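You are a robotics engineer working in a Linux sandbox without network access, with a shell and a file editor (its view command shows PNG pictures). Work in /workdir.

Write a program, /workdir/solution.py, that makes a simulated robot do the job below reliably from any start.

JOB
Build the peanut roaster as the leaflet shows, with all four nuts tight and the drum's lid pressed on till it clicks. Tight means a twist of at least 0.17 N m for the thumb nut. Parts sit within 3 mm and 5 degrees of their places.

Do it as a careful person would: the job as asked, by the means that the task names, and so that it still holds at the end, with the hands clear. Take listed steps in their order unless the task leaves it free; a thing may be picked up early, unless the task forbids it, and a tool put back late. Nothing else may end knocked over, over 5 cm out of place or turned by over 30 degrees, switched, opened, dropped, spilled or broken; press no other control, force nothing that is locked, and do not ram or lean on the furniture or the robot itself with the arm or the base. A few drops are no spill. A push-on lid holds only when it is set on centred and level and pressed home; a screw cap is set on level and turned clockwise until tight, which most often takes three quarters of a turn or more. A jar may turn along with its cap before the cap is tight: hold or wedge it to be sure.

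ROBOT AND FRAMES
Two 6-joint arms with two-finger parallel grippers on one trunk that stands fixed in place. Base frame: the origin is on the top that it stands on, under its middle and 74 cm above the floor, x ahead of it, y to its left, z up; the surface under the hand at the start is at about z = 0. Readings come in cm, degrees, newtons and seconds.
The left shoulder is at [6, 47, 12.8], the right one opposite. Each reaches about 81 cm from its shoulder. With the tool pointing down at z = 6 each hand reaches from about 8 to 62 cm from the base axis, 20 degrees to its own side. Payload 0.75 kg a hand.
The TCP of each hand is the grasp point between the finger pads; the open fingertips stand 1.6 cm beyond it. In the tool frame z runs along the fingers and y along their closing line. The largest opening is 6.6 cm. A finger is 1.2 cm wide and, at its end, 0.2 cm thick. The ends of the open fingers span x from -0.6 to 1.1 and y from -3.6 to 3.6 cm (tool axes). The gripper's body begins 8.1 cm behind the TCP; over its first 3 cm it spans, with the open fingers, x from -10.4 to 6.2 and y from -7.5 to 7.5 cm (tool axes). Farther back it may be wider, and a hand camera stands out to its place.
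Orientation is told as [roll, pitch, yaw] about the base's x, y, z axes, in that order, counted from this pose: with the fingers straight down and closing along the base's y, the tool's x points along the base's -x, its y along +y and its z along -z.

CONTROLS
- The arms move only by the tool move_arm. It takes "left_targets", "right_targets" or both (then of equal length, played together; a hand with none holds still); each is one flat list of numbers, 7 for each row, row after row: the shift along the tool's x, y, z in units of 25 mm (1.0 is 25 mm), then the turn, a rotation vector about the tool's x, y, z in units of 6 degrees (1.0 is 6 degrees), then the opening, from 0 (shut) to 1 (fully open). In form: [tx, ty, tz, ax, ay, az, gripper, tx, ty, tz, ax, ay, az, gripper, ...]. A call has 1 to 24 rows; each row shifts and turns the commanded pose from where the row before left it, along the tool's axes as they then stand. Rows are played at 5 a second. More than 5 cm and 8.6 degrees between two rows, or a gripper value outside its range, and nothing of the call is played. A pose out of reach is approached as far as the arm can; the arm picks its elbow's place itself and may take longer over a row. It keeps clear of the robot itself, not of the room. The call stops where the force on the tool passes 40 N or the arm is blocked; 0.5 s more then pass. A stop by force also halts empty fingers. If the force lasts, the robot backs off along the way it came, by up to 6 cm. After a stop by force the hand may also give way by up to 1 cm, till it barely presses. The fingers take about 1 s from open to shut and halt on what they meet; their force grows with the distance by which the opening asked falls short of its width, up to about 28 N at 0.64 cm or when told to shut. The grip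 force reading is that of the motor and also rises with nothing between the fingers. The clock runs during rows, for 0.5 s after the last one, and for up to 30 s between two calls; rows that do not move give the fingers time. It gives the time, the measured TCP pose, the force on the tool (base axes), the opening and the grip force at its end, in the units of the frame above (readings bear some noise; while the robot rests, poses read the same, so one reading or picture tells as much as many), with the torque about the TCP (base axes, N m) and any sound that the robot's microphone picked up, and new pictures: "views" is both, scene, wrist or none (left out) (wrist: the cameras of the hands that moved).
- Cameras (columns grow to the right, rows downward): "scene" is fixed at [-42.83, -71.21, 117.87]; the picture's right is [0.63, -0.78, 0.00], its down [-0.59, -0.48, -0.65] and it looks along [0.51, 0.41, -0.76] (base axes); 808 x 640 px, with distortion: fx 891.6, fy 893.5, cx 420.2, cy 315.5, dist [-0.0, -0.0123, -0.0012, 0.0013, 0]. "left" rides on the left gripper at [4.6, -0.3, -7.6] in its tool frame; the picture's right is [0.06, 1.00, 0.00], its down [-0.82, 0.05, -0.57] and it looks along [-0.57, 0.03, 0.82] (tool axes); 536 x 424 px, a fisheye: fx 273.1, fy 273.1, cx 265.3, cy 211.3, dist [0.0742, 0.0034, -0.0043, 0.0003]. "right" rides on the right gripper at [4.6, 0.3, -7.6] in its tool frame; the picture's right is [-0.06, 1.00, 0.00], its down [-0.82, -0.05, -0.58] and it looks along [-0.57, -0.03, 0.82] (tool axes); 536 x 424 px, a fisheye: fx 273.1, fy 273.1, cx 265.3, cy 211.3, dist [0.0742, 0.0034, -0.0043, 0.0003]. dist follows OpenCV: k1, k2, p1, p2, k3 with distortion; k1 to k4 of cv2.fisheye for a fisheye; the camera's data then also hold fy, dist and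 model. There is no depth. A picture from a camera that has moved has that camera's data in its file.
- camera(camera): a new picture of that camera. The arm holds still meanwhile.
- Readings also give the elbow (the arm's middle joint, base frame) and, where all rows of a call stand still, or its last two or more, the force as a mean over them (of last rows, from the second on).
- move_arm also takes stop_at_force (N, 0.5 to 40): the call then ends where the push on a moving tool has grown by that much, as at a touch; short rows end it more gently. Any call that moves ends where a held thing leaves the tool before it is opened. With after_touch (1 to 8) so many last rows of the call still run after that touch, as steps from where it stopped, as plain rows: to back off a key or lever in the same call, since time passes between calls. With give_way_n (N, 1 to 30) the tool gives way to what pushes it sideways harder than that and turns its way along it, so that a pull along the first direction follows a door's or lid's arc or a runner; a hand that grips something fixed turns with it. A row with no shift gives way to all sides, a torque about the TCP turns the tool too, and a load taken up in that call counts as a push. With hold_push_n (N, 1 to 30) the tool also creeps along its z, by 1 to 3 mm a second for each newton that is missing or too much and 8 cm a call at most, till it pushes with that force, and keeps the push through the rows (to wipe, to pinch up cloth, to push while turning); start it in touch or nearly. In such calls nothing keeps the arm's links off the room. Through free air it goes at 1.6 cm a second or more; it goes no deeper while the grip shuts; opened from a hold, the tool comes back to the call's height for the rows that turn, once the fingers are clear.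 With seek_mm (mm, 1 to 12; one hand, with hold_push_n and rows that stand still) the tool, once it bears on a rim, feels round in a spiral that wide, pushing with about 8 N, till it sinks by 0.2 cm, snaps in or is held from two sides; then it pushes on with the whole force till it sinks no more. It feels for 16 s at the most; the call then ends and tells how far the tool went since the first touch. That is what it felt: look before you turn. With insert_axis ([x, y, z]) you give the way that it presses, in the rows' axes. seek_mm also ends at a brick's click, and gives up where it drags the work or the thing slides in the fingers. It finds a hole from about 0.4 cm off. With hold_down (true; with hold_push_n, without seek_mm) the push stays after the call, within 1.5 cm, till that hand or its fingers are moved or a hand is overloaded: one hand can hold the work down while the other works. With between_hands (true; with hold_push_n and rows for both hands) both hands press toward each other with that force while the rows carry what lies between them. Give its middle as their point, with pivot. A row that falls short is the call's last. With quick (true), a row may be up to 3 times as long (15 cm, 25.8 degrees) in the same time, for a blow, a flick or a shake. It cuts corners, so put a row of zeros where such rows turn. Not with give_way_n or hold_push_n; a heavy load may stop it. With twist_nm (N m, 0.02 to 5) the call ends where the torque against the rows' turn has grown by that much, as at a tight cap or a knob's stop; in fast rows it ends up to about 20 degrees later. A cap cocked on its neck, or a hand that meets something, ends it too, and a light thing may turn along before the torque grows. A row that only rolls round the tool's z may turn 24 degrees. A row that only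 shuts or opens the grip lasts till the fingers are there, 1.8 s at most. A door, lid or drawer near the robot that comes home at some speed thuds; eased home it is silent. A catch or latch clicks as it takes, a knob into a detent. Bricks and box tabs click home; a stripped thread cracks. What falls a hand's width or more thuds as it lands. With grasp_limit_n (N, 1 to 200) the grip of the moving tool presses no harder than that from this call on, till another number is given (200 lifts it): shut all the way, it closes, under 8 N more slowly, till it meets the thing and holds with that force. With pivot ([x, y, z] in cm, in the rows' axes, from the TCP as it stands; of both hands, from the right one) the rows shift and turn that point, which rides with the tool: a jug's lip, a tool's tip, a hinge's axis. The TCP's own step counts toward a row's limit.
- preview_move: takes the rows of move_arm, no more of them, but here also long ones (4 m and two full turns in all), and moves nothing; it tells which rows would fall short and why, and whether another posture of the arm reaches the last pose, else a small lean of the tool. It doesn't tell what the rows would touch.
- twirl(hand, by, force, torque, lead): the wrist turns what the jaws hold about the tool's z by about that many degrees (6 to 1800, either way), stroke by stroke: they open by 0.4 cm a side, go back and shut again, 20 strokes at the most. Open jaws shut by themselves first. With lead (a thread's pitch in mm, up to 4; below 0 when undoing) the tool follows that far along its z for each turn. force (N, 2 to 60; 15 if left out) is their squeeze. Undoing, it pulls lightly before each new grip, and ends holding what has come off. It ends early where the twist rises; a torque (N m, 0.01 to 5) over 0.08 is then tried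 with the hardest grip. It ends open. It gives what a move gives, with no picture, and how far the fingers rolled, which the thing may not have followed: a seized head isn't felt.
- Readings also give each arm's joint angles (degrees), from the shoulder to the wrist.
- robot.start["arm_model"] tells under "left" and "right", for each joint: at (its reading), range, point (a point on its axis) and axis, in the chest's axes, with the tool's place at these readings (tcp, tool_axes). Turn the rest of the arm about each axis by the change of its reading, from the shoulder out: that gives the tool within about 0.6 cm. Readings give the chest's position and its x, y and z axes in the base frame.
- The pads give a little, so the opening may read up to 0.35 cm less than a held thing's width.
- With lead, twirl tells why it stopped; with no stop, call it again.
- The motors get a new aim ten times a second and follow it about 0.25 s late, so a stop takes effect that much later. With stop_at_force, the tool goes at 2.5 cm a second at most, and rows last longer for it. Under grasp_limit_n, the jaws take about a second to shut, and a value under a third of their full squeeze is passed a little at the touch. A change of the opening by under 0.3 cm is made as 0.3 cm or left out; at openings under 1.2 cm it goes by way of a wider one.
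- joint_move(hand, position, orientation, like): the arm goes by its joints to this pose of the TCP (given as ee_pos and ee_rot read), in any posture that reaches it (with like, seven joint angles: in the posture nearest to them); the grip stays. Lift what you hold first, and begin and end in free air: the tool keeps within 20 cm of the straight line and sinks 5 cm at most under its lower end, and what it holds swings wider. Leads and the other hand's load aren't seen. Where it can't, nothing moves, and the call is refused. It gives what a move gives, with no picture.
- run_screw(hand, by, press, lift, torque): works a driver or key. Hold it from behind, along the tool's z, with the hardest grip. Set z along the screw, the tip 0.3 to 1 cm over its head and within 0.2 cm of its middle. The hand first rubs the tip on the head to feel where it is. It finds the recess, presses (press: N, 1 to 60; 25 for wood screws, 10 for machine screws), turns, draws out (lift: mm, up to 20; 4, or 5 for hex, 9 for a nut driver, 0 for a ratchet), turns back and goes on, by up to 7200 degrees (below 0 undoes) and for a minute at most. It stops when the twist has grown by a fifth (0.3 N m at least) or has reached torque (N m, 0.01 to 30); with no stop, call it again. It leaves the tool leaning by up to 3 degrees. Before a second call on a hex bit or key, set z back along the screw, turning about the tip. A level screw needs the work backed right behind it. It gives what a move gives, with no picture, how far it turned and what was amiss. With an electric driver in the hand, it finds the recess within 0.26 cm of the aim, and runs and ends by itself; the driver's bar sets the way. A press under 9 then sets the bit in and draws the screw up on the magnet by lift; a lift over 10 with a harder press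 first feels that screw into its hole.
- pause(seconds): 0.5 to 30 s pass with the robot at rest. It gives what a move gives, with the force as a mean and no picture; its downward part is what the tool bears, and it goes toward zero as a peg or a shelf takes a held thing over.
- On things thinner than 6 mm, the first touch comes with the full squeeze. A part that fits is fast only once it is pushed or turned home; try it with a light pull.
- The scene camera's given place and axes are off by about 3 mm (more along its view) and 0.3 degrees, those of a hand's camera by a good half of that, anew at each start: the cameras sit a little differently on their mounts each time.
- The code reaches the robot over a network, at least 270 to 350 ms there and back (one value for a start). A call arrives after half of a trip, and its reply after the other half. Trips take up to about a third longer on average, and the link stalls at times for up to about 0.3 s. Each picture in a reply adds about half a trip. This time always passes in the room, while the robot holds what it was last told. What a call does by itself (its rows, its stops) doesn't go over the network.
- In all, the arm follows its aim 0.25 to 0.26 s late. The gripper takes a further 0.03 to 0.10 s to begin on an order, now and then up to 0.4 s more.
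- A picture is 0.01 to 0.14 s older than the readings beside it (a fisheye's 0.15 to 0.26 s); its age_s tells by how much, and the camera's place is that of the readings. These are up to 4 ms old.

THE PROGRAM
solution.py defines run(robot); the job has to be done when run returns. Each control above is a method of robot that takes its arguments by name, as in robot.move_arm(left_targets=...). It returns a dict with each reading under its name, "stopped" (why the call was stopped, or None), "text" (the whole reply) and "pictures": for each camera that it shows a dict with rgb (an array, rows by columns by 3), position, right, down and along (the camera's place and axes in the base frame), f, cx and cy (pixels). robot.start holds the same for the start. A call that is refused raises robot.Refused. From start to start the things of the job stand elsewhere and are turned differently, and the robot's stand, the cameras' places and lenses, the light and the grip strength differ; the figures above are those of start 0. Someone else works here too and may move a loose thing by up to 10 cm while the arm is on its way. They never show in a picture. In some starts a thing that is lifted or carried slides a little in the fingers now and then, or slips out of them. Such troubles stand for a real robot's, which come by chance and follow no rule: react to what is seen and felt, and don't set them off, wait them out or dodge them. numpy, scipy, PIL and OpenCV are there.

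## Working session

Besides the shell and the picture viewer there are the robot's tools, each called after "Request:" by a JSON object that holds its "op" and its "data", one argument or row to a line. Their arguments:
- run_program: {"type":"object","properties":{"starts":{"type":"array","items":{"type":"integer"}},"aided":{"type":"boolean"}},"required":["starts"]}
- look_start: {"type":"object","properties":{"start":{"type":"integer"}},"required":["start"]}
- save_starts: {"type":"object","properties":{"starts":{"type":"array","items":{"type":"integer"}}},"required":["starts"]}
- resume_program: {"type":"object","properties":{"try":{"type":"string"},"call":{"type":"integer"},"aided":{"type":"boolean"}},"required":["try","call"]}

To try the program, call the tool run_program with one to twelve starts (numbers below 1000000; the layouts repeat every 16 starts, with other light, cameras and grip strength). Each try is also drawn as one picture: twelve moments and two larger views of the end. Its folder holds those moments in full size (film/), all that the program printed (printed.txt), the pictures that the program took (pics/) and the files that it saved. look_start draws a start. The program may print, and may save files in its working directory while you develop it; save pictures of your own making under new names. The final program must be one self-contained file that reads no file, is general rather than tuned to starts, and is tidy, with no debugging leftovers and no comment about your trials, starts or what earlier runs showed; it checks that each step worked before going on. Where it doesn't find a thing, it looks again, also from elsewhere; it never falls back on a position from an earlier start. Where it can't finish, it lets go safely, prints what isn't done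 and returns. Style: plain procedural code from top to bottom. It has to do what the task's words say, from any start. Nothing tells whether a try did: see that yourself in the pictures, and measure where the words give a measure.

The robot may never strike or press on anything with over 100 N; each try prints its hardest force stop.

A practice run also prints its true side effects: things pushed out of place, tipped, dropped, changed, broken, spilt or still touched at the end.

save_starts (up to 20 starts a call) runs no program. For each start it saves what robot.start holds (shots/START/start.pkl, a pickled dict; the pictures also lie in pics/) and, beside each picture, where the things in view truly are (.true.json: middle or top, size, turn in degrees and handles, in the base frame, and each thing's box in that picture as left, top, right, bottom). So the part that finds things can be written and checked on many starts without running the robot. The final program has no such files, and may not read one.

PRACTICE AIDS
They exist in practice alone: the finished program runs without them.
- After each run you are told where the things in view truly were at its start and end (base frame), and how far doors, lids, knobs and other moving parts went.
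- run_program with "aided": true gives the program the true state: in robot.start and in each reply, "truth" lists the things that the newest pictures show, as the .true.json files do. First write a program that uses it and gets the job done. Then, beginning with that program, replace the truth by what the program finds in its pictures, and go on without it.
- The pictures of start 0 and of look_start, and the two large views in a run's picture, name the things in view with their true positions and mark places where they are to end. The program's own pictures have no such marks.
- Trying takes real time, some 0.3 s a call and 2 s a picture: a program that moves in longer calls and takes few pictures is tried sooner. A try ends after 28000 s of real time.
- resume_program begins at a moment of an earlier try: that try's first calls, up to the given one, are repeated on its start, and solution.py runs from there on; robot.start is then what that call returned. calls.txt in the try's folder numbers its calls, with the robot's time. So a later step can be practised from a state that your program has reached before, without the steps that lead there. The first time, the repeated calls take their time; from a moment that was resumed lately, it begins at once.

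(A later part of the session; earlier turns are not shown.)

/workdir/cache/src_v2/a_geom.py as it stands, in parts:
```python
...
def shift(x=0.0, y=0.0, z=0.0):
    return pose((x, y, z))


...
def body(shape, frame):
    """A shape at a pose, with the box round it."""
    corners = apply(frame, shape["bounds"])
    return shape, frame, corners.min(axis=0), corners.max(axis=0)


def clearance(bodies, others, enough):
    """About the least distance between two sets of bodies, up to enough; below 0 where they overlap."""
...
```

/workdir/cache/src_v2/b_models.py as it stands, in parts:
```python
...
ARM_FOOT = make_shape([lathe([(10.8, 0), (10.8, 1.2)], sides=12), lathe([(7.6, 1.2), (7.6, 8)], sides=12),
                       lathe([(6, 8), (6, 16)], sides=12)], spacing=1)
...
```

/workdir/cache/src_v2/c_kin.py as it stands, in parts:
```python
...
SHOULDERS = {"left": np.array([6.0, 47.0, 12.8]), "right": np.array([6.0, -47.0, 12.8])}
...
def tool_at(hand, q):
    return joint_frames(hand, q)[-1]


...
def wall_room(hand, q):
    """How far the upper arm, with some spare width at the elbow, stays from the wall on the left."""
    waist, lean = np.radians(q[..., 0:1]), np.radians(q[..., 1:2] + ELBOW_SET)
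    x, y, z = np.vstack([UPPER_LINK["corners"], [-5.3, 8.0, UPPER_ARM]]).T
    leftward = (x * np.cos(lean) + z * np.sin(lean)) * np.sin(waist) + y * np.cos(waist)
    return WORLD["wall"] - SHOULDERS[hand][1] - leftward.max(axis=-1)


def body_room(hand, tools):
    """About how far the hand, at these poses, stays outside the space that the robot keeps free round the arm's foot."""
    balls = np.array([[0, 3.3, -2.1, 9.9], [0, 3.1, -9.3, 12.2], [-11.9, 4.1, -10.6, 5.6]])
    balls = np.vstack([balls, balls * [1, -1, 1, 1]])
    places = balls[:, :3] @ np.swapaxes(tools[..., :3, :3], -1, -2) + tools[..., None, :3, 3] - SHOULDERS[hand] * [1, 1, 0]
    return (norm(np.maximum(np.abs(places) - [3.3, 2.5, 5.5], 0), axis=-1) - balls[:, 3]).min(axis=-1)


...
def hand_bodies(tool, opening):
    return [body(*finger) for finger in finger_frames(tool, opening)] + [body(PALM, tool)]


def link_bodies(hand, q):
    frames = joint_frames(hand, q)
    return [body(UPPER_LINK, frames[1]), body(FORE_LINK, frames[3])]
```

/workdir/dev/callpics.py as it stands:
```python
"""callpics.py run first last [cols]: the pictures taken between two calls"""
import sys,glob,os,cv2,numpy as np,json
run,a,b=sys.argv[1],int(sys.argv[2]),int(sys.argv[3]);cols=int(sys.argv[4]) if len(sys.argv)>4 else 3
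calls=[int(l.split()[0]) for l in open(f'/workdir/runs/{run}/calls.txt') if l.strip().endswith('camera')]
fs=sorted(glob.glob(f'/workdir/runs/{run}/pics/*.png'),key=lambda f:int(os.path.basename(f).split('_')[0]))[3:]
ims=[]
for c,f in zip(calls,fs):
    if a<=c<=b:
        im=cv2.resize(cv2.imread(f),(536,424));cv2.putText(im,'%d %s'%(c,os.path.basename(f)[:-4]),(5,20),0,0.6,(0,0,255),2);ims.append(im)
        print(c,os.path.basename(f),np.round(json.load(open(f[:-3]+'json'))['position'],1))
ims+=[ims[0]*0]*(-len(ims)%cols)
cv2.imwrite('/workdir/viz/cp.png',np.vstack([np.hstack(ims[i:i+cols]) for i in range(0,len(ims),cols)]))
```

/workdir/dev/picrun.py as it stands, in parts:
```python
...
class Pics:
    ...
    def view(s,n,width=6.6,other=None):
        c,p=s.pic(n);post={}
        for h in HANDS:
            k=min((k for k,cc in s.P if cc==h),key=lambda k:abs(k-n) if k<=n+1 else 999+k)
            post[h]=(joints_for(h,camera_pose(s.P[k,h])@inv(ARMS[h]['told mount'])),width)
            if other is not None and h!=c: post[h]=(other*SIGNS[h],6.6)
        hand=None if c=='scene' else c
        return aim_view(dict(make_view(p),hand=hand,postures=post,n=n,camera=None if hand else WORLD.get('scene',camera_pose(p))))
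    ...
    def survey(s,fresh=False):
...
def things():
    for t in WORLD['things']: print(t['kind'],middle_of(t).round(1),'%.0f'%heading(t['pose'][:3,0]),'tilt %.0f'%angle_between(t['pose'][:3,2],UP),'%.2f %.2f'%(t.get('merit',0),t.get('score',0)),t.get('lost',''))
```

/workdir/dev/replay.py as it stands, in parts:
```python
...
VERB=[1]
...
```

View /workdir/viz/cp.png

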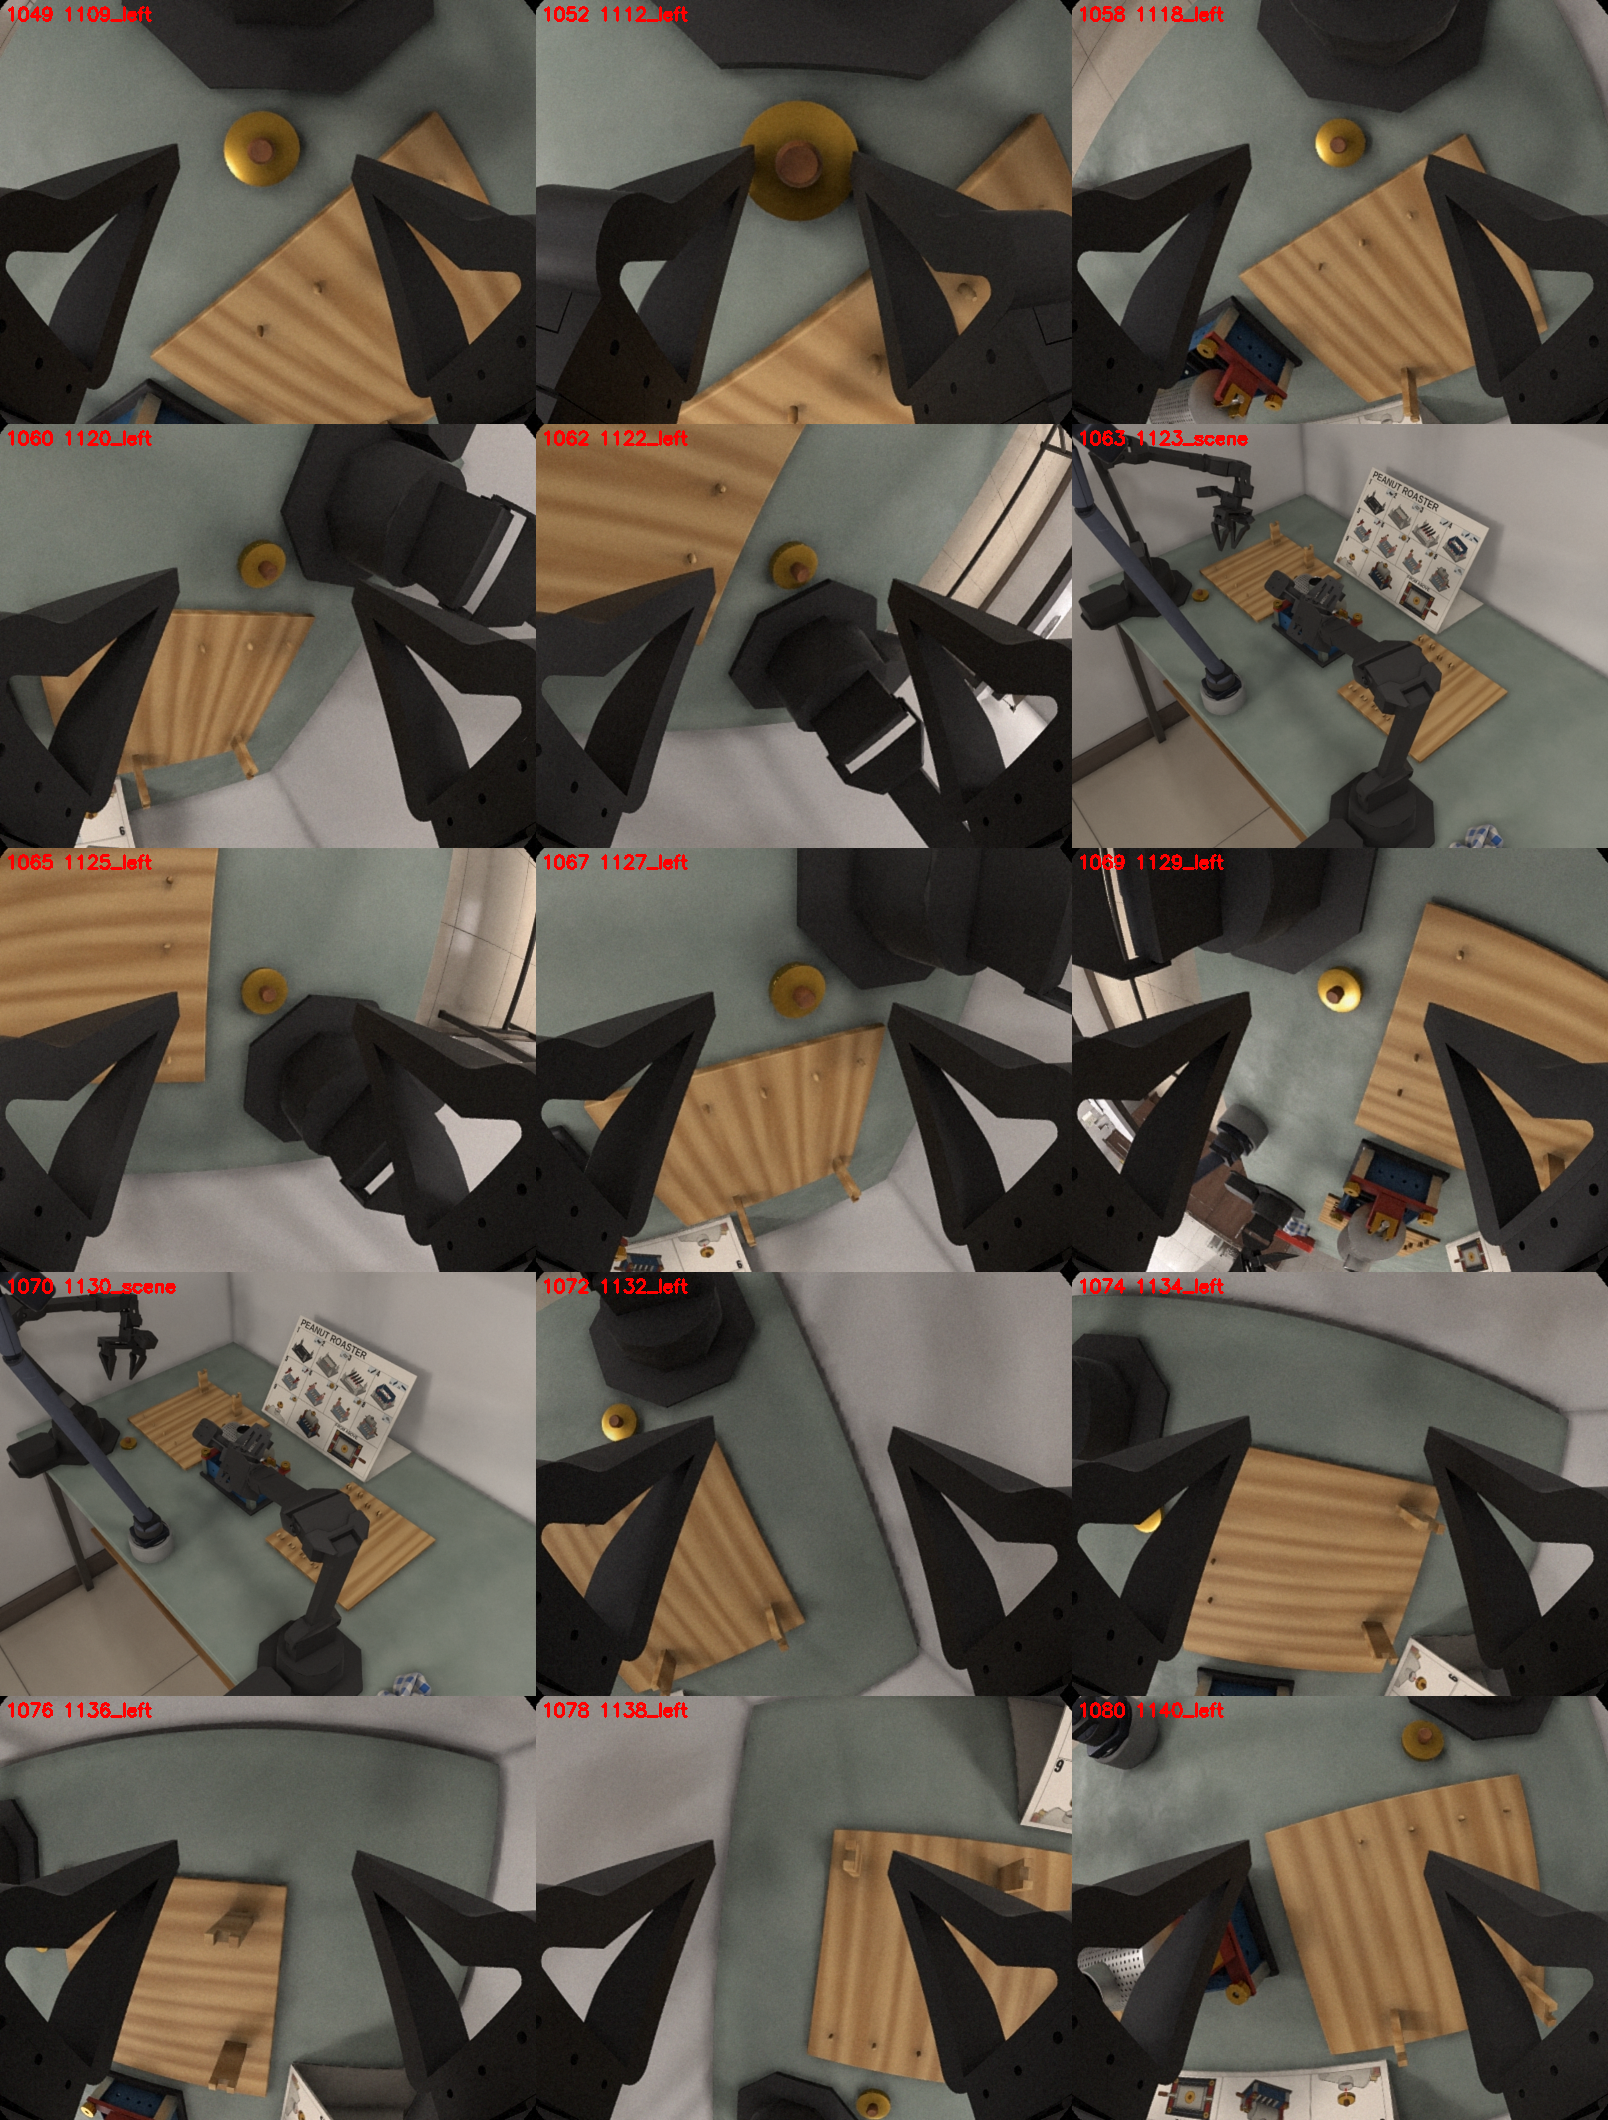

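```bash
cd /workdir && cat src/h_plan.py | head -260; python - <<'E'
import json
for s in (65,81):
    t=json.load(open(f'/workdir/shots/{s}/pics/000_scene.true.json'))
    for x in (t if isinstance(t,list) else t['things']):
        if 'lid' in x['name']: print(s,x)
E
```

```text
# ---------------------------------------------------------------- room and routes

PARK = np.array([10.0, -15, 105, 0, 90, 0])
CHANCE = np.random.default_rng(0)


def other_hand(hand):
    return HANDS[1 - HANDS.index(hand)]


def body_of(thing):
    return body(SHAPES[thing["kind"]], thing["pose"])


def middle_of(thing):
    return apply(thing["pose"], SHAPES[thing["kind"]]["middle"])


def known_but(*things):
    return [thing for thing in WORLD["things"] if not thing.get("lost") and not any(thing is other for other in things)]


def arm_bodies(hand, q):
    """The arm at these joint readings, with what it holds."""
    arm = ARMS[hand]
    tool = true_tool(arm["errors"], hand, q)
    bodies = hand_bodies(tool, max(arm["opening"], arm["held"]["width"] if arm["held"] else 0)) + link_bodies(hand, q)
    return bodies + ([body(SHAPES[arm["held"]["part"]["kind"]], tool @ arm["held"]["grip"])] if arm["held"] else [])


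def surroundings(*leave_out):
    """Everything but the arms, what they hold and the things to leave out."""
    leave_out += tuple(arm["held"]["part"] for arm in ARMS.values() if arm["held"])
    fixed = [(TABLE, np.eye(4)), (BACK_WALL, np.eye(4)), (POLE, np.eye(4)), (WALL, shift(y=WORLD["wall"]))]
    fixed += [(ARM_FOOT, shift(*SHOULDERS[hand][:2])) for hand in HANDS]
    return [body(*item) for item in fixed] + [body_of(thing) for thing in known_but(*leave_out)]


def obstacles_for(hand):
    return surroundings() + arm_bodies(other_hand(hand), read_joints(other_hand(hand)))


def strain(hand, tools):
    """How awkward these tool poses are for the arm; endless where it cannot take them."""
    q, lean = joints_to(hand, tools), np.arccos(np.clip(-tools[..., 2, 2], -1, 1))
    near_limits = np.exp((JOINT_LOW - q) / 7) + np.exp((q - JOINT_HIGH) / 7)
    cost = lean ** 2 + near_limits @ [1, 1, 2, 1, 2, 1] + (q[..., 3] / 120) ** 2 + (q[..., 5] / 300) ** 2
    room = body_room(hand, tools)
    return np.where(within_reach(hand, q) & (room > -0.5), cost + np.exp(-np.abs(wall_room(hand, q))) + 4 * np.exp(-room), np.inf)


def lifted(hand, q, height):
    """Joint readings that have the tool so much higher, nearer to the shoulder or farther from it where that is needed."""
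    tool = true_tool(ARMS[hand]["errors"], hand, q)
    inward = unit((SHOULDERS[hand] - tool[:3, 3]) * [1, 1, 0])
    pulls = sorted(np.arange(-np.ceil(1.5 * height), 1.5 * height), key=abs)
    higher = joints_to(hand, np.array([shift(*(height * UP + pull * inward)) @ tool for pull in pulls]))
    return next(iter(higher[within_reach(hand, higher) & (np.abs(higher - q).max(axis=1) < 70)]), q)


def is_clear(hand, corners, obstacles, margin, end_margins):
    """Whether the way through the corners keeps its distance, which may be less near its ends."""
    steps = [corners[0]] + short_rows(hand, corners[0], corners[1:], stride=max(1.5, margin), turn=8)
    tools = np.array([tool_at(hand, q) for q in steps])
    wall, foot = wall_room(hand, np.array(steps)), body_room(hand, tools)
    if wall.min() < min(wall[0], 0.1) - 0.1 or foot.min() < min(foot[0], foot[-1], 1.7) - 0.2:
        return False
    gone = np.r_[0, np.cumsum(norm(np.diff(tools[:, :3, 3], axis=0), axis=1))]
    needs = np.minimum(margin, np.minimum(0.6 * end_margins[0] + 0.15 * gone, 0.6 * end_margins[1] + 0.15 * (gone[-1] - gone)))
    order = np.argsort(np.arange(len(steps)) % 4, kind="stable")
    return all(clearance(arm_bodies(hand, steps[i]), obstacles, needs[i]) >= needs[i] for i in order)


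def steps_off(hand, q, obstacles, margin, end_margin):
    """Joint readings in more open space to which the arm can go straight from q: lifted, drawn back or to a side."""
    tool, room = true_tool(ARMS[hand]["errors"], hand, q), clearance(arm_bodies(hand, q), obstacles, 1)
    places = [lifted(hand, q, height) for height in (3, 5, 7, 9, 11, 14)]
    for way in [-tool[:3, 2]] + [unit(spin(z=yaw)[:3, 0] + slope * UP) for yaw in range(0, 360, 45) for slope in (0.4, 1.5)]:
        first, *farther = joints_to(hand, np.array([shift(*distance * way) @ tool for distance in (0.6, 5, 10)]))
        if clearance(arm_bodies(hand, first), obstacles, 1) > room - 0.1:
            places += [place for place in farther if within_reach(hand, place) and np.abs(place - q).max() < 70]
    return [place for place in places if is_clear(hand, [q, place], obstacles, margin, (end_margin, 99))] or [q]


def ways_between(hand, ends, obstacles, margin, end_margins):
    """Corners to try between the two ends of a way, the plainest first."""
    yield []
    for heights in ((4, 4), (8, 8), (4, 12), (12, 4), (14, 14), (22, 22)):
        yield [lifted(hand, q, height) for q, height in zip(ends, heights)]
    exits = [steps_off(hand, q, obstacles, margin, end_margin) for q, end_margin in zip(ends, end_margins)]
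    for number in range(18 if margin > 1 else 90):
        first, last = (CHANCE.choice(places) for places in exits)
        middle = (sum(ends) + PARK * SIGNS[hand] * 2) / 4 + CHANCE.normal(size=6) * [15, 12, 12, 20, 20, 20]
        middle = np.clip(middle, JOINT_LOW + 3, JOINT_HIGH - 3)
        unrolled = [np.r_[middle[:3], end[3], middle[4], end[5]] for end in (first, last)]
        yield [first, *([], [middle], unrolled)[number % 3], last]


def route(hand, goal):
    """Corners of a free way for the arm to the joint readings goal; after a bump it keeps farther off."""
    start, obstacles = read_joints(hand), obstacles_for(hand)
    leaving, arriving = (clearance(arm_bodies(hand, q), obstacles, 3) for q in (start, goal))
    for margin in (3.0 + min(WORLD["bumps"], 4), 1.5, 0.8) if arriving > 0 else ():
        end_margins = min(leaving, 2 * leaving - 0.3) - 0.4 * (leaving < 0.4 and margin < 1), arriving
        for way in ways_between(hand, (start, goal), obstacles, margin, end_margins):
            if is_clear(hand, [start] + way + [goal], obstacles, margin, end_margins):
                return way + [goal]
    raise Trouble("no free way for the %s arm" % hand)


# ---------------------------------------------------------------- grasps

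LIFT = 5.0
ENTRY = {"pan": 0.3, "bar": 0.6, "long": 5.2, "short": 5.2, "bridge": 2.0, "nut": 0.6, "bearing": 2.25, "drum": 1.6, "lid": 0.75}


def pinches(points, closing, width, depths, cost=0.0, tilts=range(-180, 180, 15), final=True, middle=0.35):
    """Grasps that close along one direction at these points of a part, with the tips so deep beyond them.

    Only with a final one is the part set into its seat.
    """
    closing, found = np.array(closing, float), []
    down = -UP if closing[2] == 0 else np.array([0.0, 1.0, 0.0])
    for point in points:
        for way in (closing, -closing):
            upright = pose(point, np.c_[np.cross(way, down), way, down])
            found += [{"frame": upright @ spin(y=tilt) @ shift(-middle, 0, depth - 1.5), "width": width, "final": final,
                       "shallow": depths[0] < 0.25,
                       "cost": cost + 0.03 * point[0] ** 2 + 1.5 * (depths[0] - depth) + 0.5 * np.radians(tilt if final else 0) ** 2}
                      for tilt in tilts for depth in depths]
    return found


def all_grasps():
    x_axis, y_axis, z_axis = np.eye(3)
    around = [spin(z=yaw)[:3, 0] for yaw in range(0, 180, 15)]
    leaning, along = range(-60, 61, 10), (0, -1.8, 1.8, -3.4, 3.4)
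    grasps = {
        "bar": pinches([(x, 0, 1.2) for x in along], y_axis, 0.8, (0.7, 0.35, -0.05))
        + pinches([(x, 0, 1.0) for x in along], z_axis, 2.0, (0.2, 0), final=False)
        + pinches([(x, 0, 1.21) for x in (-4.45, 4.45)], z_axis, 1.58, (0.2, 0), final=False),
        "pan": pinches([(x, y, 1.3) for x in (0, -3.2, 3.2) for y in (-4.25, 4.25)], y_axis, 0.3, (0.65,), tilts=leaning)
        + pinches([(x, 0, 1.3) for x in (-7.1, 7.1)], x_axis, 0.3, (0.65,), tilts=leaning),
        "bridge": pinches([(0, 0, 2.9)], y_axis, 1.36, (1.0,)) + pinches([(0, 0, 4.4)], x_axis, 4.14, (0.9, 0.4), 0.2)
        + pinches([(x, 0, 0.38) for x in (-3.6, 3.6)], y_axis, 2.0, (0.22,), 1.0, final=False)
        + pinches([(x, 0, 0.38) for x in (-3.6, 3.6)], z_axis, 0.75, (0.6,), 1.0, final=False),
        "bearing": pinches([(0, 0, 0.65)], y_axis, 2.2, (0.4,), tilts=range(-120, 121, 15))
        + pinches([(0, 0, 1.6)], x_axis, 2.2, (0.8, 0.3), 1.0, final=False)
        + pinches([(0, 0, 1.4)], x_axis, 3.2, (0.6, 0.1), 0.5, [side * tilt for side in (-1, 1) for tilt in range(30, 151, 15)], False)
        + pinches([(-1.1, 0, 1.8), (1.1, 0, 1.8)], y_axis, 2.2, (0.5,), 1.0, final=False),
        "nut": [grasp for way in around for grasp in pinches([(0, 0, 1.0)], way, 2.4, (0.45,), tilts=[0], middle=0.3)
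                + pinches([(0, 0, 0.95)], way, 2.4, (0.4,), 12, (-20, -10, 10, 20))
                + pinches([(0, 0, 0.95)], way, 2.4, (0.4,), 0.2, [tilt for tilt in range(-180, 180, 10) if tilt], False)]
        + pinches([(0, 0, 0.75)], z_axis, 1.5, (0.55,), 0.5, final=False),
        "lid": [grasp for way in around for grasp in pinches([(0, 0, 1.95)], way, 1.4, (0.6,), tilts=leaning)
                + pinches([(0, 0, 0.6)], way, 4.62, (0.3,), 1.0, range(-180, 180, 15), False)],
        "drum": [grasp for way in around for grasp in pinches([(0, 0, 5.15)], way, 4.06, (0.7, 0.3), abs(way[1]), range(-90, 91, 10))]}
    for kind, places, end in (("long", along, 7.2), ("short", (0, -1.5, 1.5, -3, 3), 4.3)):
        other_edges = [(x, 0, 1.1) for x in places[::2] + places[3:4]] + [(x, 0, z) for x in (-end, end) for z in (1.1, 4.0)]
        middles = [(x, 0, 2.55) for x in places + (-0.8 * end, 0.8 * end)]
        grasps[kind] = (pinches([(x, 0, 4.0) for x in places], y_axis, 0.3, (1.1,))
                        + pinches(other_edges, y_axis, 0.3, (1.1,), 0.3, range(-180, 180, 30), False)
                        + pinches(middles, z_axis, 5.1, (0.03,), 0, (-180, -165, -15, 0, 15, 165), False))
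    return {kind: [grasp for grasp in choices if all(fits_round(kind, grasp["frame"], grasp["width"] + spare) for spare in (0.4, 1.4))]
            for kind, choices in grasps.items()}


def fits_round(kind, tool, opening):
    """Whether the open hand, at this pose in a part's frame, is clear of the part."""
    return clearance(hand_bodies(tool, min(opening, OPEN)), [body(SHAPES[kind], np.eye(4))], 0.06) > 0.05


GRASPS = all_grasps()


def grasp_costs(hand, frame, grasps):
    """What it costs the hand to hold a part at this pose by each of the grasps, and to lift it."""
    low = frame @ np.array([grasp["frame"] for grasp in grasps])
    high = shift(z=LIFT) @ low
    smooth = np.abs(joints_to(hand, high) - joints_to(hand, low)).max(axis=1) < 30
    return np.where(smooth & (low[:, 2, 2] < -0.15), (strain(hand, low) + strain(hand, high)) / 2, np.inf)


def grasp_room(hand, kind, frame, grasp, obstacles, spare_widths):
    """The cost of the hand's nearness to other things in this grasp, the best opening of its fingers and their way out."""
    tool, best, in_hand = frame @ grasp["frame"], (np.inf, None, None), "part" in grasp
    links = link_bodies(hand, joints_to(hand, tool))
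    for spare in spare_widths:
        opening, touch = min(grasp["width"] + spare, OPEN), 0
        least = clearance(hand_bodies(tool, opening), obstacles, 0.3)
        if least <= 0.06:
            least, touch = clearance(hand_bodies(shift(z=0.25) @ tool, opening), obstacles, 0.3), 2
        closing = hand_bodies(shift(z=0.125 * touch) @ tool, grasp["width"] + 0.2)
        if least <= 0.06 or not (in_hand or fits_round(kind, grasp["frame"], opening)) or clearance(closing, obstacles, 0.05) <= 0:
            continue
        aboves = [clearance(hand_bodies(shift(z=height) @ tool, opening) + links, obstacles, 1.0) for height in (0.8, 2.5, LIFT)]
        above, touch = min(aboves), touch + 6 * (aboves[-1] < 0.8)
        for way, bother in ((UP, 0), (-tool[:3, 2], 0.3)) if above > 0.1 else ():
            tools = np.array([shift(*distance * way) @ tool for distance in (0.8, 1.6, 3, 4.5)])
            off_part = in_hand and way is not UP or all(fits_round(kind, each, opening) for each in inv(frame) @ tools)
            if off_part and (way is UP or np.isfinite(strain(hand, tools)).all()
                             and all(clearance(hand_bodies(each, opening), obstacles, 0.1) >= 0.1 for each in tools)):
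                cost = touch + bother + 0.03 / least + 0.4 / above + 0.8 / spare - 0.9
                best = min(best, (cost, opening, way), key=lambda option: option[0])
                break
        if best[0] < 0.3:
            break
    return best


def cheapest(costs, extra_cost, best=np.inf, slack=0.05):
    """About the least sum, if under best, of a known cost and an extra one that is dear to work out, and its place in costs."""
    where = None
    for flat in np.argsort(costs, axis=None):
        at = np.unravel_index(flat, costs.shape)
        if costs[at] >= best - slack:
            break
        total = costs[at] + extra_cost(*at)
        if total < best:
            best, where = total, at
    return best, where


def remembered(function):
    known = {}
    return lambda *key: known[key] if key in known else known.setdefault(key, function(*key))


def picks_of(part, frame):
    """For each hand, the grasps for the part at this pose (None: the one it is held by), their costs and a check of their room."""
    kind, obstacles = part["kind"], surroundings(part)

    def picks(hand):
        if frame is None:
            held = ARMS[hand]["held"]
            return [dict(held, frame=inv(held["grip"]))], np.zeros(1), lambda number: (0.0, None, None)
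        grasps = GRASPS[kind]
        costs = grasp_costs(hand, frame, grasps) + [grasp["cost"] for grasp in grasps]
        tools = frame @ np.array([grasp["frame"] for grasp in grasps])
        for missed in part.get("misses", []):
            costs += 1.5 * (norm((tools - missed)[:, :3] * [1, 1, 1, 0.2], axis=(1, 2)) < 0.7)
        return grasps, costs, remembered(lambda number: grasp_room(hand, kind, frame, grasps[number], obstacles, (2.2, 1.4, 0.8, 0.45)))

    return {hand: picks(hand) for hand in HANDS if frame is not None or ARMS[hand]["held"]}


def places_of(hand, part, grasps, targets, final):
    """The costs of setting the part down at each target by each grasp, and a check of their room."""
    obstacles = surroundings(part)
    costs = np.array([grasp_costs(hand, target, grasps) for target in targets])
    if final:
        tools = shift(z=ENTRY[part["kind"]]) @ np.array(targets)[:, None] @ np.array([grasp["frame"] for grasp in grasps])
        elbows = np.array([joints_to(hand, row)[:, 2] for row in tools])
        rolls = np.array([[angle_between(target[:3, 2], UP)] for target in targets])
        swings = bool(ARMS[hand]["held"] and ARMS[hand]["held"]["failures"])
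        costs = 2 * costs + np.exp((52 - elbows) / 14) + 20 * (1 + tools[..., 2, 2]) ** 2 + (0.05 + 0.1 * swings) * rolls + 2 * (rolls > 5)
        costs += np.where([grasp["final"] for grasp in grasps], 0, np.inf)
    return costs, remembered(lambda t, g: grasp_room(hand, part["kind"], targets[t], grasps[g], obstacles, (1.4, 0.8)))
```

```bash
cd /workdir && cat src/c_kin.py; python dev/callpics.py 032_start81 1110 1150 4
```

```text
# ---------------------------------------------------------------- the arms
# Joint angles are: waist, shoulder, elbow, forearm roll, wrist pitch, wrist roll, with the signs of the right arm.

HANDS = ("left", "right")
SHOULDERS = {"left": np.array([6.0, 47.0, 12.8]), "right": np.array([6.0, -47.0, 12.8])}
UPPER_ARM, FOREARM, HAND, ELBOW_SET = 30.585, 30.0, 19.97, 11.23
JOINT_LOW = np.array([-170.0, -70.0, 26.0, -170.0, 12.0, -170.0])
JOINT_HIGH = np.array([170.0, 67.0, 160.0, 170.0, 122.0, 170.0])
DOWN = np.diag([-1.0, 1.0, -1.0])


def joint_frames(hand, q):
    """The frame after each joint, and last that of the tool."""
    frames = [pose(SHOULDERS[hand]) @ spin(z=q[0])]
    for link in (spin(y=q[1] + ELBOW_SET), shift(z=UPPER_ARM) @ spin(y=q[2] - ELBOW_SET), spin(z=q[3]),
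                 shift(z=FOREARM) @ spin(y=q[4]), spin(z=q[5]), shift(z=HAND)):
        frames.append(frames[-1] @ link)
    return frames


def tool_at(hand, q):
    return joint_frames(hand, q)[-1]


def joints_for(hand, tools):
    """The joint angles for one tool pose or many; the elbow reads straight where a pose is out of reach."""
    wrist = tools[..., :3, 3] - HAND * tools[..., :3, 2] - SHOULDERS[hand]
    x, y, z = wrist[..., 0], wrist[..., 1], wrist[..., 2]
    waist = np.arctan2(y, x)
    bend = np.arccos(np.clip((x * x + y * y + z * z - UPPER_ARM ** 2 - FOREARM ** 2) / (2 * UPPER_ARM * FOREARM), -1, 1))
    lean = np.arctan2(np.hypot(x, y), z) - np.arctan2(FOREARM * np.sin(bend), UPPER_ARM + FOREARM * np.cos(bend))
    forearm = Rotation.from_euler("ZY", np.stack([waist, lean + bend], axis=-1)).as_matrix()
    rest = np.swapaxes(forearm, -1, -2) @ tools[..., :3, :3]
    angles = [waist, lean, bend, np.arctan2(rest[..., 1, 2], rest[..., 0, 2]),
              np.arccos(np.clip(rest[..., 2, 2], -1, 1)), np.arctan2(rest[..., 2, 1], -rest[..., 2, 0])]
    return np.degrees(np.stack(angles, axis=-1)) + [0, -ELBOW_SET, ELBOW_SET, 0, 0, 0]


def wall_room(hand, q):
    """How far the upper arm, with some spare width at the elbow, stays from the wall on the left."""
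    waist, lean = np.radians(q[..., 0:1]), np.radians(q[..., 1:2] + ELBOW_SET)
    x, y, z = np.vstack([UPPER_LINK["corners"], [-5.3, 8.0, UPPER_ARM]]).T
    leftward = (x * np.cos(lean) + z * np.sin(lean)) * np.sin(waist) + y * np.cos(waist)
    return WORLD["wall"] - SHOULDERS[hand][1] - leftward.max(axis=-1)


def body_room(hand, tools):
    """About how far the hand, at these poses, stays outside the space that the robot keeps free round the arm's foot."""
    balls = np.array([[0, 3.3, -2.1, 9.9], [0, 3.1, -9.3, 12.2], [-11.9, 4.1, -10.6, 5.6]])
    balls = np.vstack([balls, balls * [1, -1, 1, 1]])
    places = balls[:, :3] @ np.swapaxes(tools[..., :3, :3], -1, -2) + tools[..., None, :3, 3] - SHOULDERS[hand] * [1, 1, 0]
    return (norm(np.maximum(np.abs(places) - [3.3, 2.5, 5.5], 0), axis=-1) - balls[:, 3]).min(axis=-1)


def within_reach(hand, q):
    return np.all((q > JOINT_LOW) & (q < JOINT_HIGH), axis=-1) & (wall_room(hand, q) > 0.3)


def read_tool(reply, hand):
    return pose(reply[hand + "_ee_pos"], Rotation.from_euler("xyz", reply[hand + "_ee_rot"], degrees=True).as_matrix() @ DOWN)


def camera_pose(picture):
    u, _, vt = np.linalg.svd(np.c_[picture["right"], picture["down"], picture["along"]])
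    return pose(picture["position"], u @ vt)


def arm_errors(hand, numbers):
    """An arm's errors from 18 numbers: those of its six readings, of its footing and of its gripper's seat."""
    return {"numbers": numbers, "readings": numbers[:6], "gripper": step_pose(numbers[12:]),
            "footing": shift(*SHOULDERS[hand]) @ step_pose(numbers[6:12]) @ shift(*-SHOULDERS[hand])}


def true_tool(errors, hand, q):
    """Where the tool truly is at the joint readings q."""
    return errors["footing"] @ tool_at(hand, q + errors["readings"]) @ errors["gripper"]


def readings_for(errors, hand, tools):
    """The joint readings at which the tool truly has these poses."""
    return joints_for(hand, inv(errors["footing"]) @ tools @ inv(errors["gripper"])) - errors["readings"]


def finger_frames(tool, opening):
    return [(FINGERS[side], tool @ shift(y=side * opening / 2)) for side in (-1, 1)]


def hand_bodies(tool, opening):
    return [body(*finger) for finger in finger_frames(tool, opening)] + [body(PALM, tool)]


def link_bodies(hand, q):
    frames = joint_frames(hand, q)
    return [body(UPPER_LINK, frames[1]), body(FORE_LINK, frames[3])]
1110 1170_right.png [11.8 -7.6 32.3]
1112 1172_right.png [ 42.1 -19.6  30.4]
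1114 1174_right.png [ 43.6 -20.6  28.9]
1116 1177_right.png [ 20.9 -11.   40.9]
1118 1179_scene.png [-38.5 -88.8 105.5]
1120 1181_left.png [15.1 36.2 17.8]
1123 1184_left.png [14.3 36.2 11.6]
1129 1190_left.png [30.4  3.8 30. ]
1130 1191_right.png [ 39.  -11.8  27.5]
1139 1200_left.png [30.5  3.9 28. ]
1140 1201_right.png [ 39.  -11.8  27.5]
```

```bash
cd /workdir && cat > /tmp/a.py <<'E'
exec(open('/workdir/dev/picrun.py').read())
VERB[0]=0
P=Pics('032_start81');P.survey();things()
for n in (1109,1112,1181,1184):
    v=P.view(n);q=v['postures']['left'][0]
    print(n,q.round(1),v['tool'][:3,3],'z',v['tool'][:3,2],'room',body_room('left',tool_at('left',q)),body_room('left',v['tool']),'wall',wall_room('left',q),
      'foot',clearance(hand_bodies(v['tool'],3.6),[body(ARM_FOOT,shift(*SHOULDERS['left'][:2]))],5),'upper',clearance(hand_bodies(v['tool'],3.6),link_bodies('left',q)[:1],5))
E
time python /tmp/a.py; grep -n "ARM_FOOT\|^PALM\|^UPPER_LINK\|^FORE_LINK" -A2 src/b_models.py; grep -c joint_move runs/031_start65/calls.txt; cat runs/031_start65/printed.txt
```

```text
base [30.5  2.9  4.1] -89 tilt 0 0.00 0.00 
leaflet [60.7  2.9 13.2] -0 tilt 0 0.80 0.65 
rack [ 35.8 -29.6   1.1] -0 tilt 0 0.63 0.42 
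cradle [35.8 31.9  4.2] -0 tilt 0 0.68 0.45 
long [ 41.8 -17.6   3.7] -0 tilt 1 0.73 0.55 
long [ 41.8 -21.4   3.6] 0 tilt 1 0.62 0.54 
short [ 42.8 -25.2   3.7] -0 tilt 1 0.65 0.56 
short [ 42.8 -29.    3.7] -0 tilt 2 0.67 0.56 
drum [46.4 31.8  7.7] -90 tilt 0 0.68 0.47 
pan [35.9 47.8  1.9] 87 tilt 7 0.89 0.55 
bridge [ 45.8 -34.4   4.1] 174 tilt 0 0.83 0.51 
bridge [ 33.5 -48.9   3. ] 156 tilt 0 0.88 0.57 
lid [15.1 36.5  1.4] -1 tilt 1 0.79 0.55 
bearing [35.  21.9  2.5] -0 tilt 1 0.82 0.52 
bearing [15.6 25.3  1.4] 55 tilt 1 0.74 0.55 
nut [18.4 19.   0.8] -5 tilt 0 0.88 0.63 
nut [24.8 51.1  0.7] -5 tilt 2 0.86 0.61 
nut [19.2 45.2  0.8] -5 tilt 3 0.81 0.58 
nut [27.8 32.1  1.8] 0 tilt 2 0.85 0.59 
bar [ 19.7 -30.9   1.2] 139 tilt 99 0.97 0.66 
bar [ 23.5 -39.5   1.9] 160 tilt 2 0.88 0.64 
bar [ 27.2 -14.5   1.7] 61 tilt 11 0.92 0.65 
bar [ 15.1 -14.8   1.1] 130 tilt 1 0.91 0.64 
1109 [-45.4 -20.7 140.5  -1.8  78.7  -1. ] [15.98 36.14  9.25] z [-0.23  0.22 -0.95] room 2.749306943723772 3.01676852658062 wall 5.069982754425858 foot 4.211971235990677 upper 5
1112 [-46.4  -7.8 145.3  -1.7  64.2  -2.8] [15.84 35.99  2.78] z [-0.26  0.26 -0.93] room 1.4868716090006622 1.7465549974880137 wall 9.95957795282305 foot 2.606244137947531 upper 5
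1181 [-59.8 -12.5 137.7   7.6  84.3  12.9] [15.53 36.04  9.  ] z [-0.12  0.5  -0.86] room 1.9951130902034127 2.0362256191102652 wall 8.827763842176218 foot 3.5681375204121997 upper 5
1184 [-62.4  -3.7 143.9   9.6  68.1   5.9] [15.35 35.97  2.81] z [-0.06  0.49 -0.87] room 0.7747448891050954 0.7281159753678903 wall 10.64911272972657 foot 1.389645474096051 upper 5
102:PALM = make_shape([box(-2.6, 2.6, -7.5, 7.5, -11.2, -8.1), box(-10.4, -2.6, -2.4, 2.4, -13.5, -8.1),
103-                   box(2.6, 6.2, -1.6, 1.6, -10.5, -6.8), box(-3.2, 3.2, -3.5, 3.5, -23, -11.2)], spacing=1)
104:UPPER_LINK = make_shape([box(-8, -3.5, -3.2, 3.2, 10, 32), box(-3.5, 2.5, -4.5, 4.5, 27, 33)], spacing=2)
105:FORE_LINK = make_shape([box(-2.5, 2.5, -4, 4, 0, 30)], spacing=2)
106:ARM_FOOT = make_shape([lathe([(10.8, 0), (10.8, 1.2)], sides=12), lathe([(7.6, 1.2), (7.6, 8)], sides=12),
107-                       lathe([(6, 8), (6, 16)], sides=12)], spacing=1)
108-TABLE = make_shape([box(-30, 90, -90, 90, -20, 0)], spacing=200)
0
A nut is down and tight, at 0.43 N m.
A nut is down and tight, at 0.36 N m.
A nut is down and tight, at 0.31 N m.
A nut is down and tight, at 0.48 N m.
The lid has clicked home; the drum lies 1.8 mm and 3 degrees from its place.
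real	0m48.857s
user	1m3.313s
sys	0m0.390s
```

```bash
cd /workdir && sed -n 828,890p runs/032_start82/calls.txt | tr '\n' ';'; python dev/callpics.py 032_start82 832 878 4
```

```text
828 1403.2 s move_arm;829 1404.2 s move_arm;830 1405.3 s move_arm;831 1406.3 s move_arm;832 1408.3 s move_arm;833 1408.6 s camera;834 1411.1 s move_arm;835 1412.1 s move_arm;836 1413.2 s move_arm;837 1414.2 s move_arm;838 1415.2 s move_arm;839 1417.2 s move_arm;840 1417.5 s camera;841 1419.0 s move_arm;842 1419.3 s camera;843 1420.8 s move_arm;844 1421.2 s camera;845 1423.5 s move_arm;846 1424.6 s move_arm;847 1425.8 s move_arm;848 1427.6 s move_arm;849 1428.0 s camera;850 1428.4 s camera;851 1433.2 s move_arm;852 1433.5 s camera;853 1435.4 s move_arm;854 1437.0 s move_arm;855 1437.3 s camera;856 1439.0 s move_arm;857 1441.4 s move_arm;858 1442.5 s joint_move;859 1444.0 s move_arm;860 1444.3 s camera;861 1447.5 s move_arm;862 1447.8 s camera;863 1450.8 s move_arm;864 1451.1 s camera;865 1451.5 s camera;866 1458.2 s move_arm;867 1458.5 s camera;868 1460.6 s move_arm;869 1462.6 s move_arm;870 1463.0 s camera;871 1464.5 s move_arm;872 1465.9 s move_arm;873 1467.7 s move_arm;874 1468.8 s joint_move;875 1471.0 s move_arm;876 1471.3 s camera;877 1474.3 s move_arm;878 1474.6 s camera;879 1478.8 s move_arm;880 1479.1 s camera;881 1479.6 s camera;882 1483.9 s move_arm;883 1484.2 s camera;884 1487.8 s move_arm;885 1488.1 s camera;886 1491.1 s move_arm;887 1491.4 s camera;888 1491.9 s camera;889 1497.6 s move_arm;890 1497.9 s camera;833 888_left.png [31.7 11.2 16.4]
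840 895_left.png [31.7 11.3 16.3]
842 897_left.png [31.7 11.3 16.3]
844 899_left.png [31.8 11.2 16.3]
849 904_left.png [32.2  9.1 23.1]
850 905_right.png [ 29.1 -43.1  31. ]
852 907_left.png [29.  44.9 16.1]
855 910_left.png [28.9 44.7  9.4]
860 915_left.png [27.5 45.5 26.2]
862 917_left.png [42.4 38.4 21.1]
864 919_left.png [22.5 35.2 21.2]
865 920_scene.png [ -1.2 -27.  118.3]
867 922_left.png [32.8 47.9 16.3]
870 925_left.png [32.8 47.9 10.1]
876 931_left.png [31.3 42.  24.3]
878 933_left.png [22.8 52.8 24.7]
```

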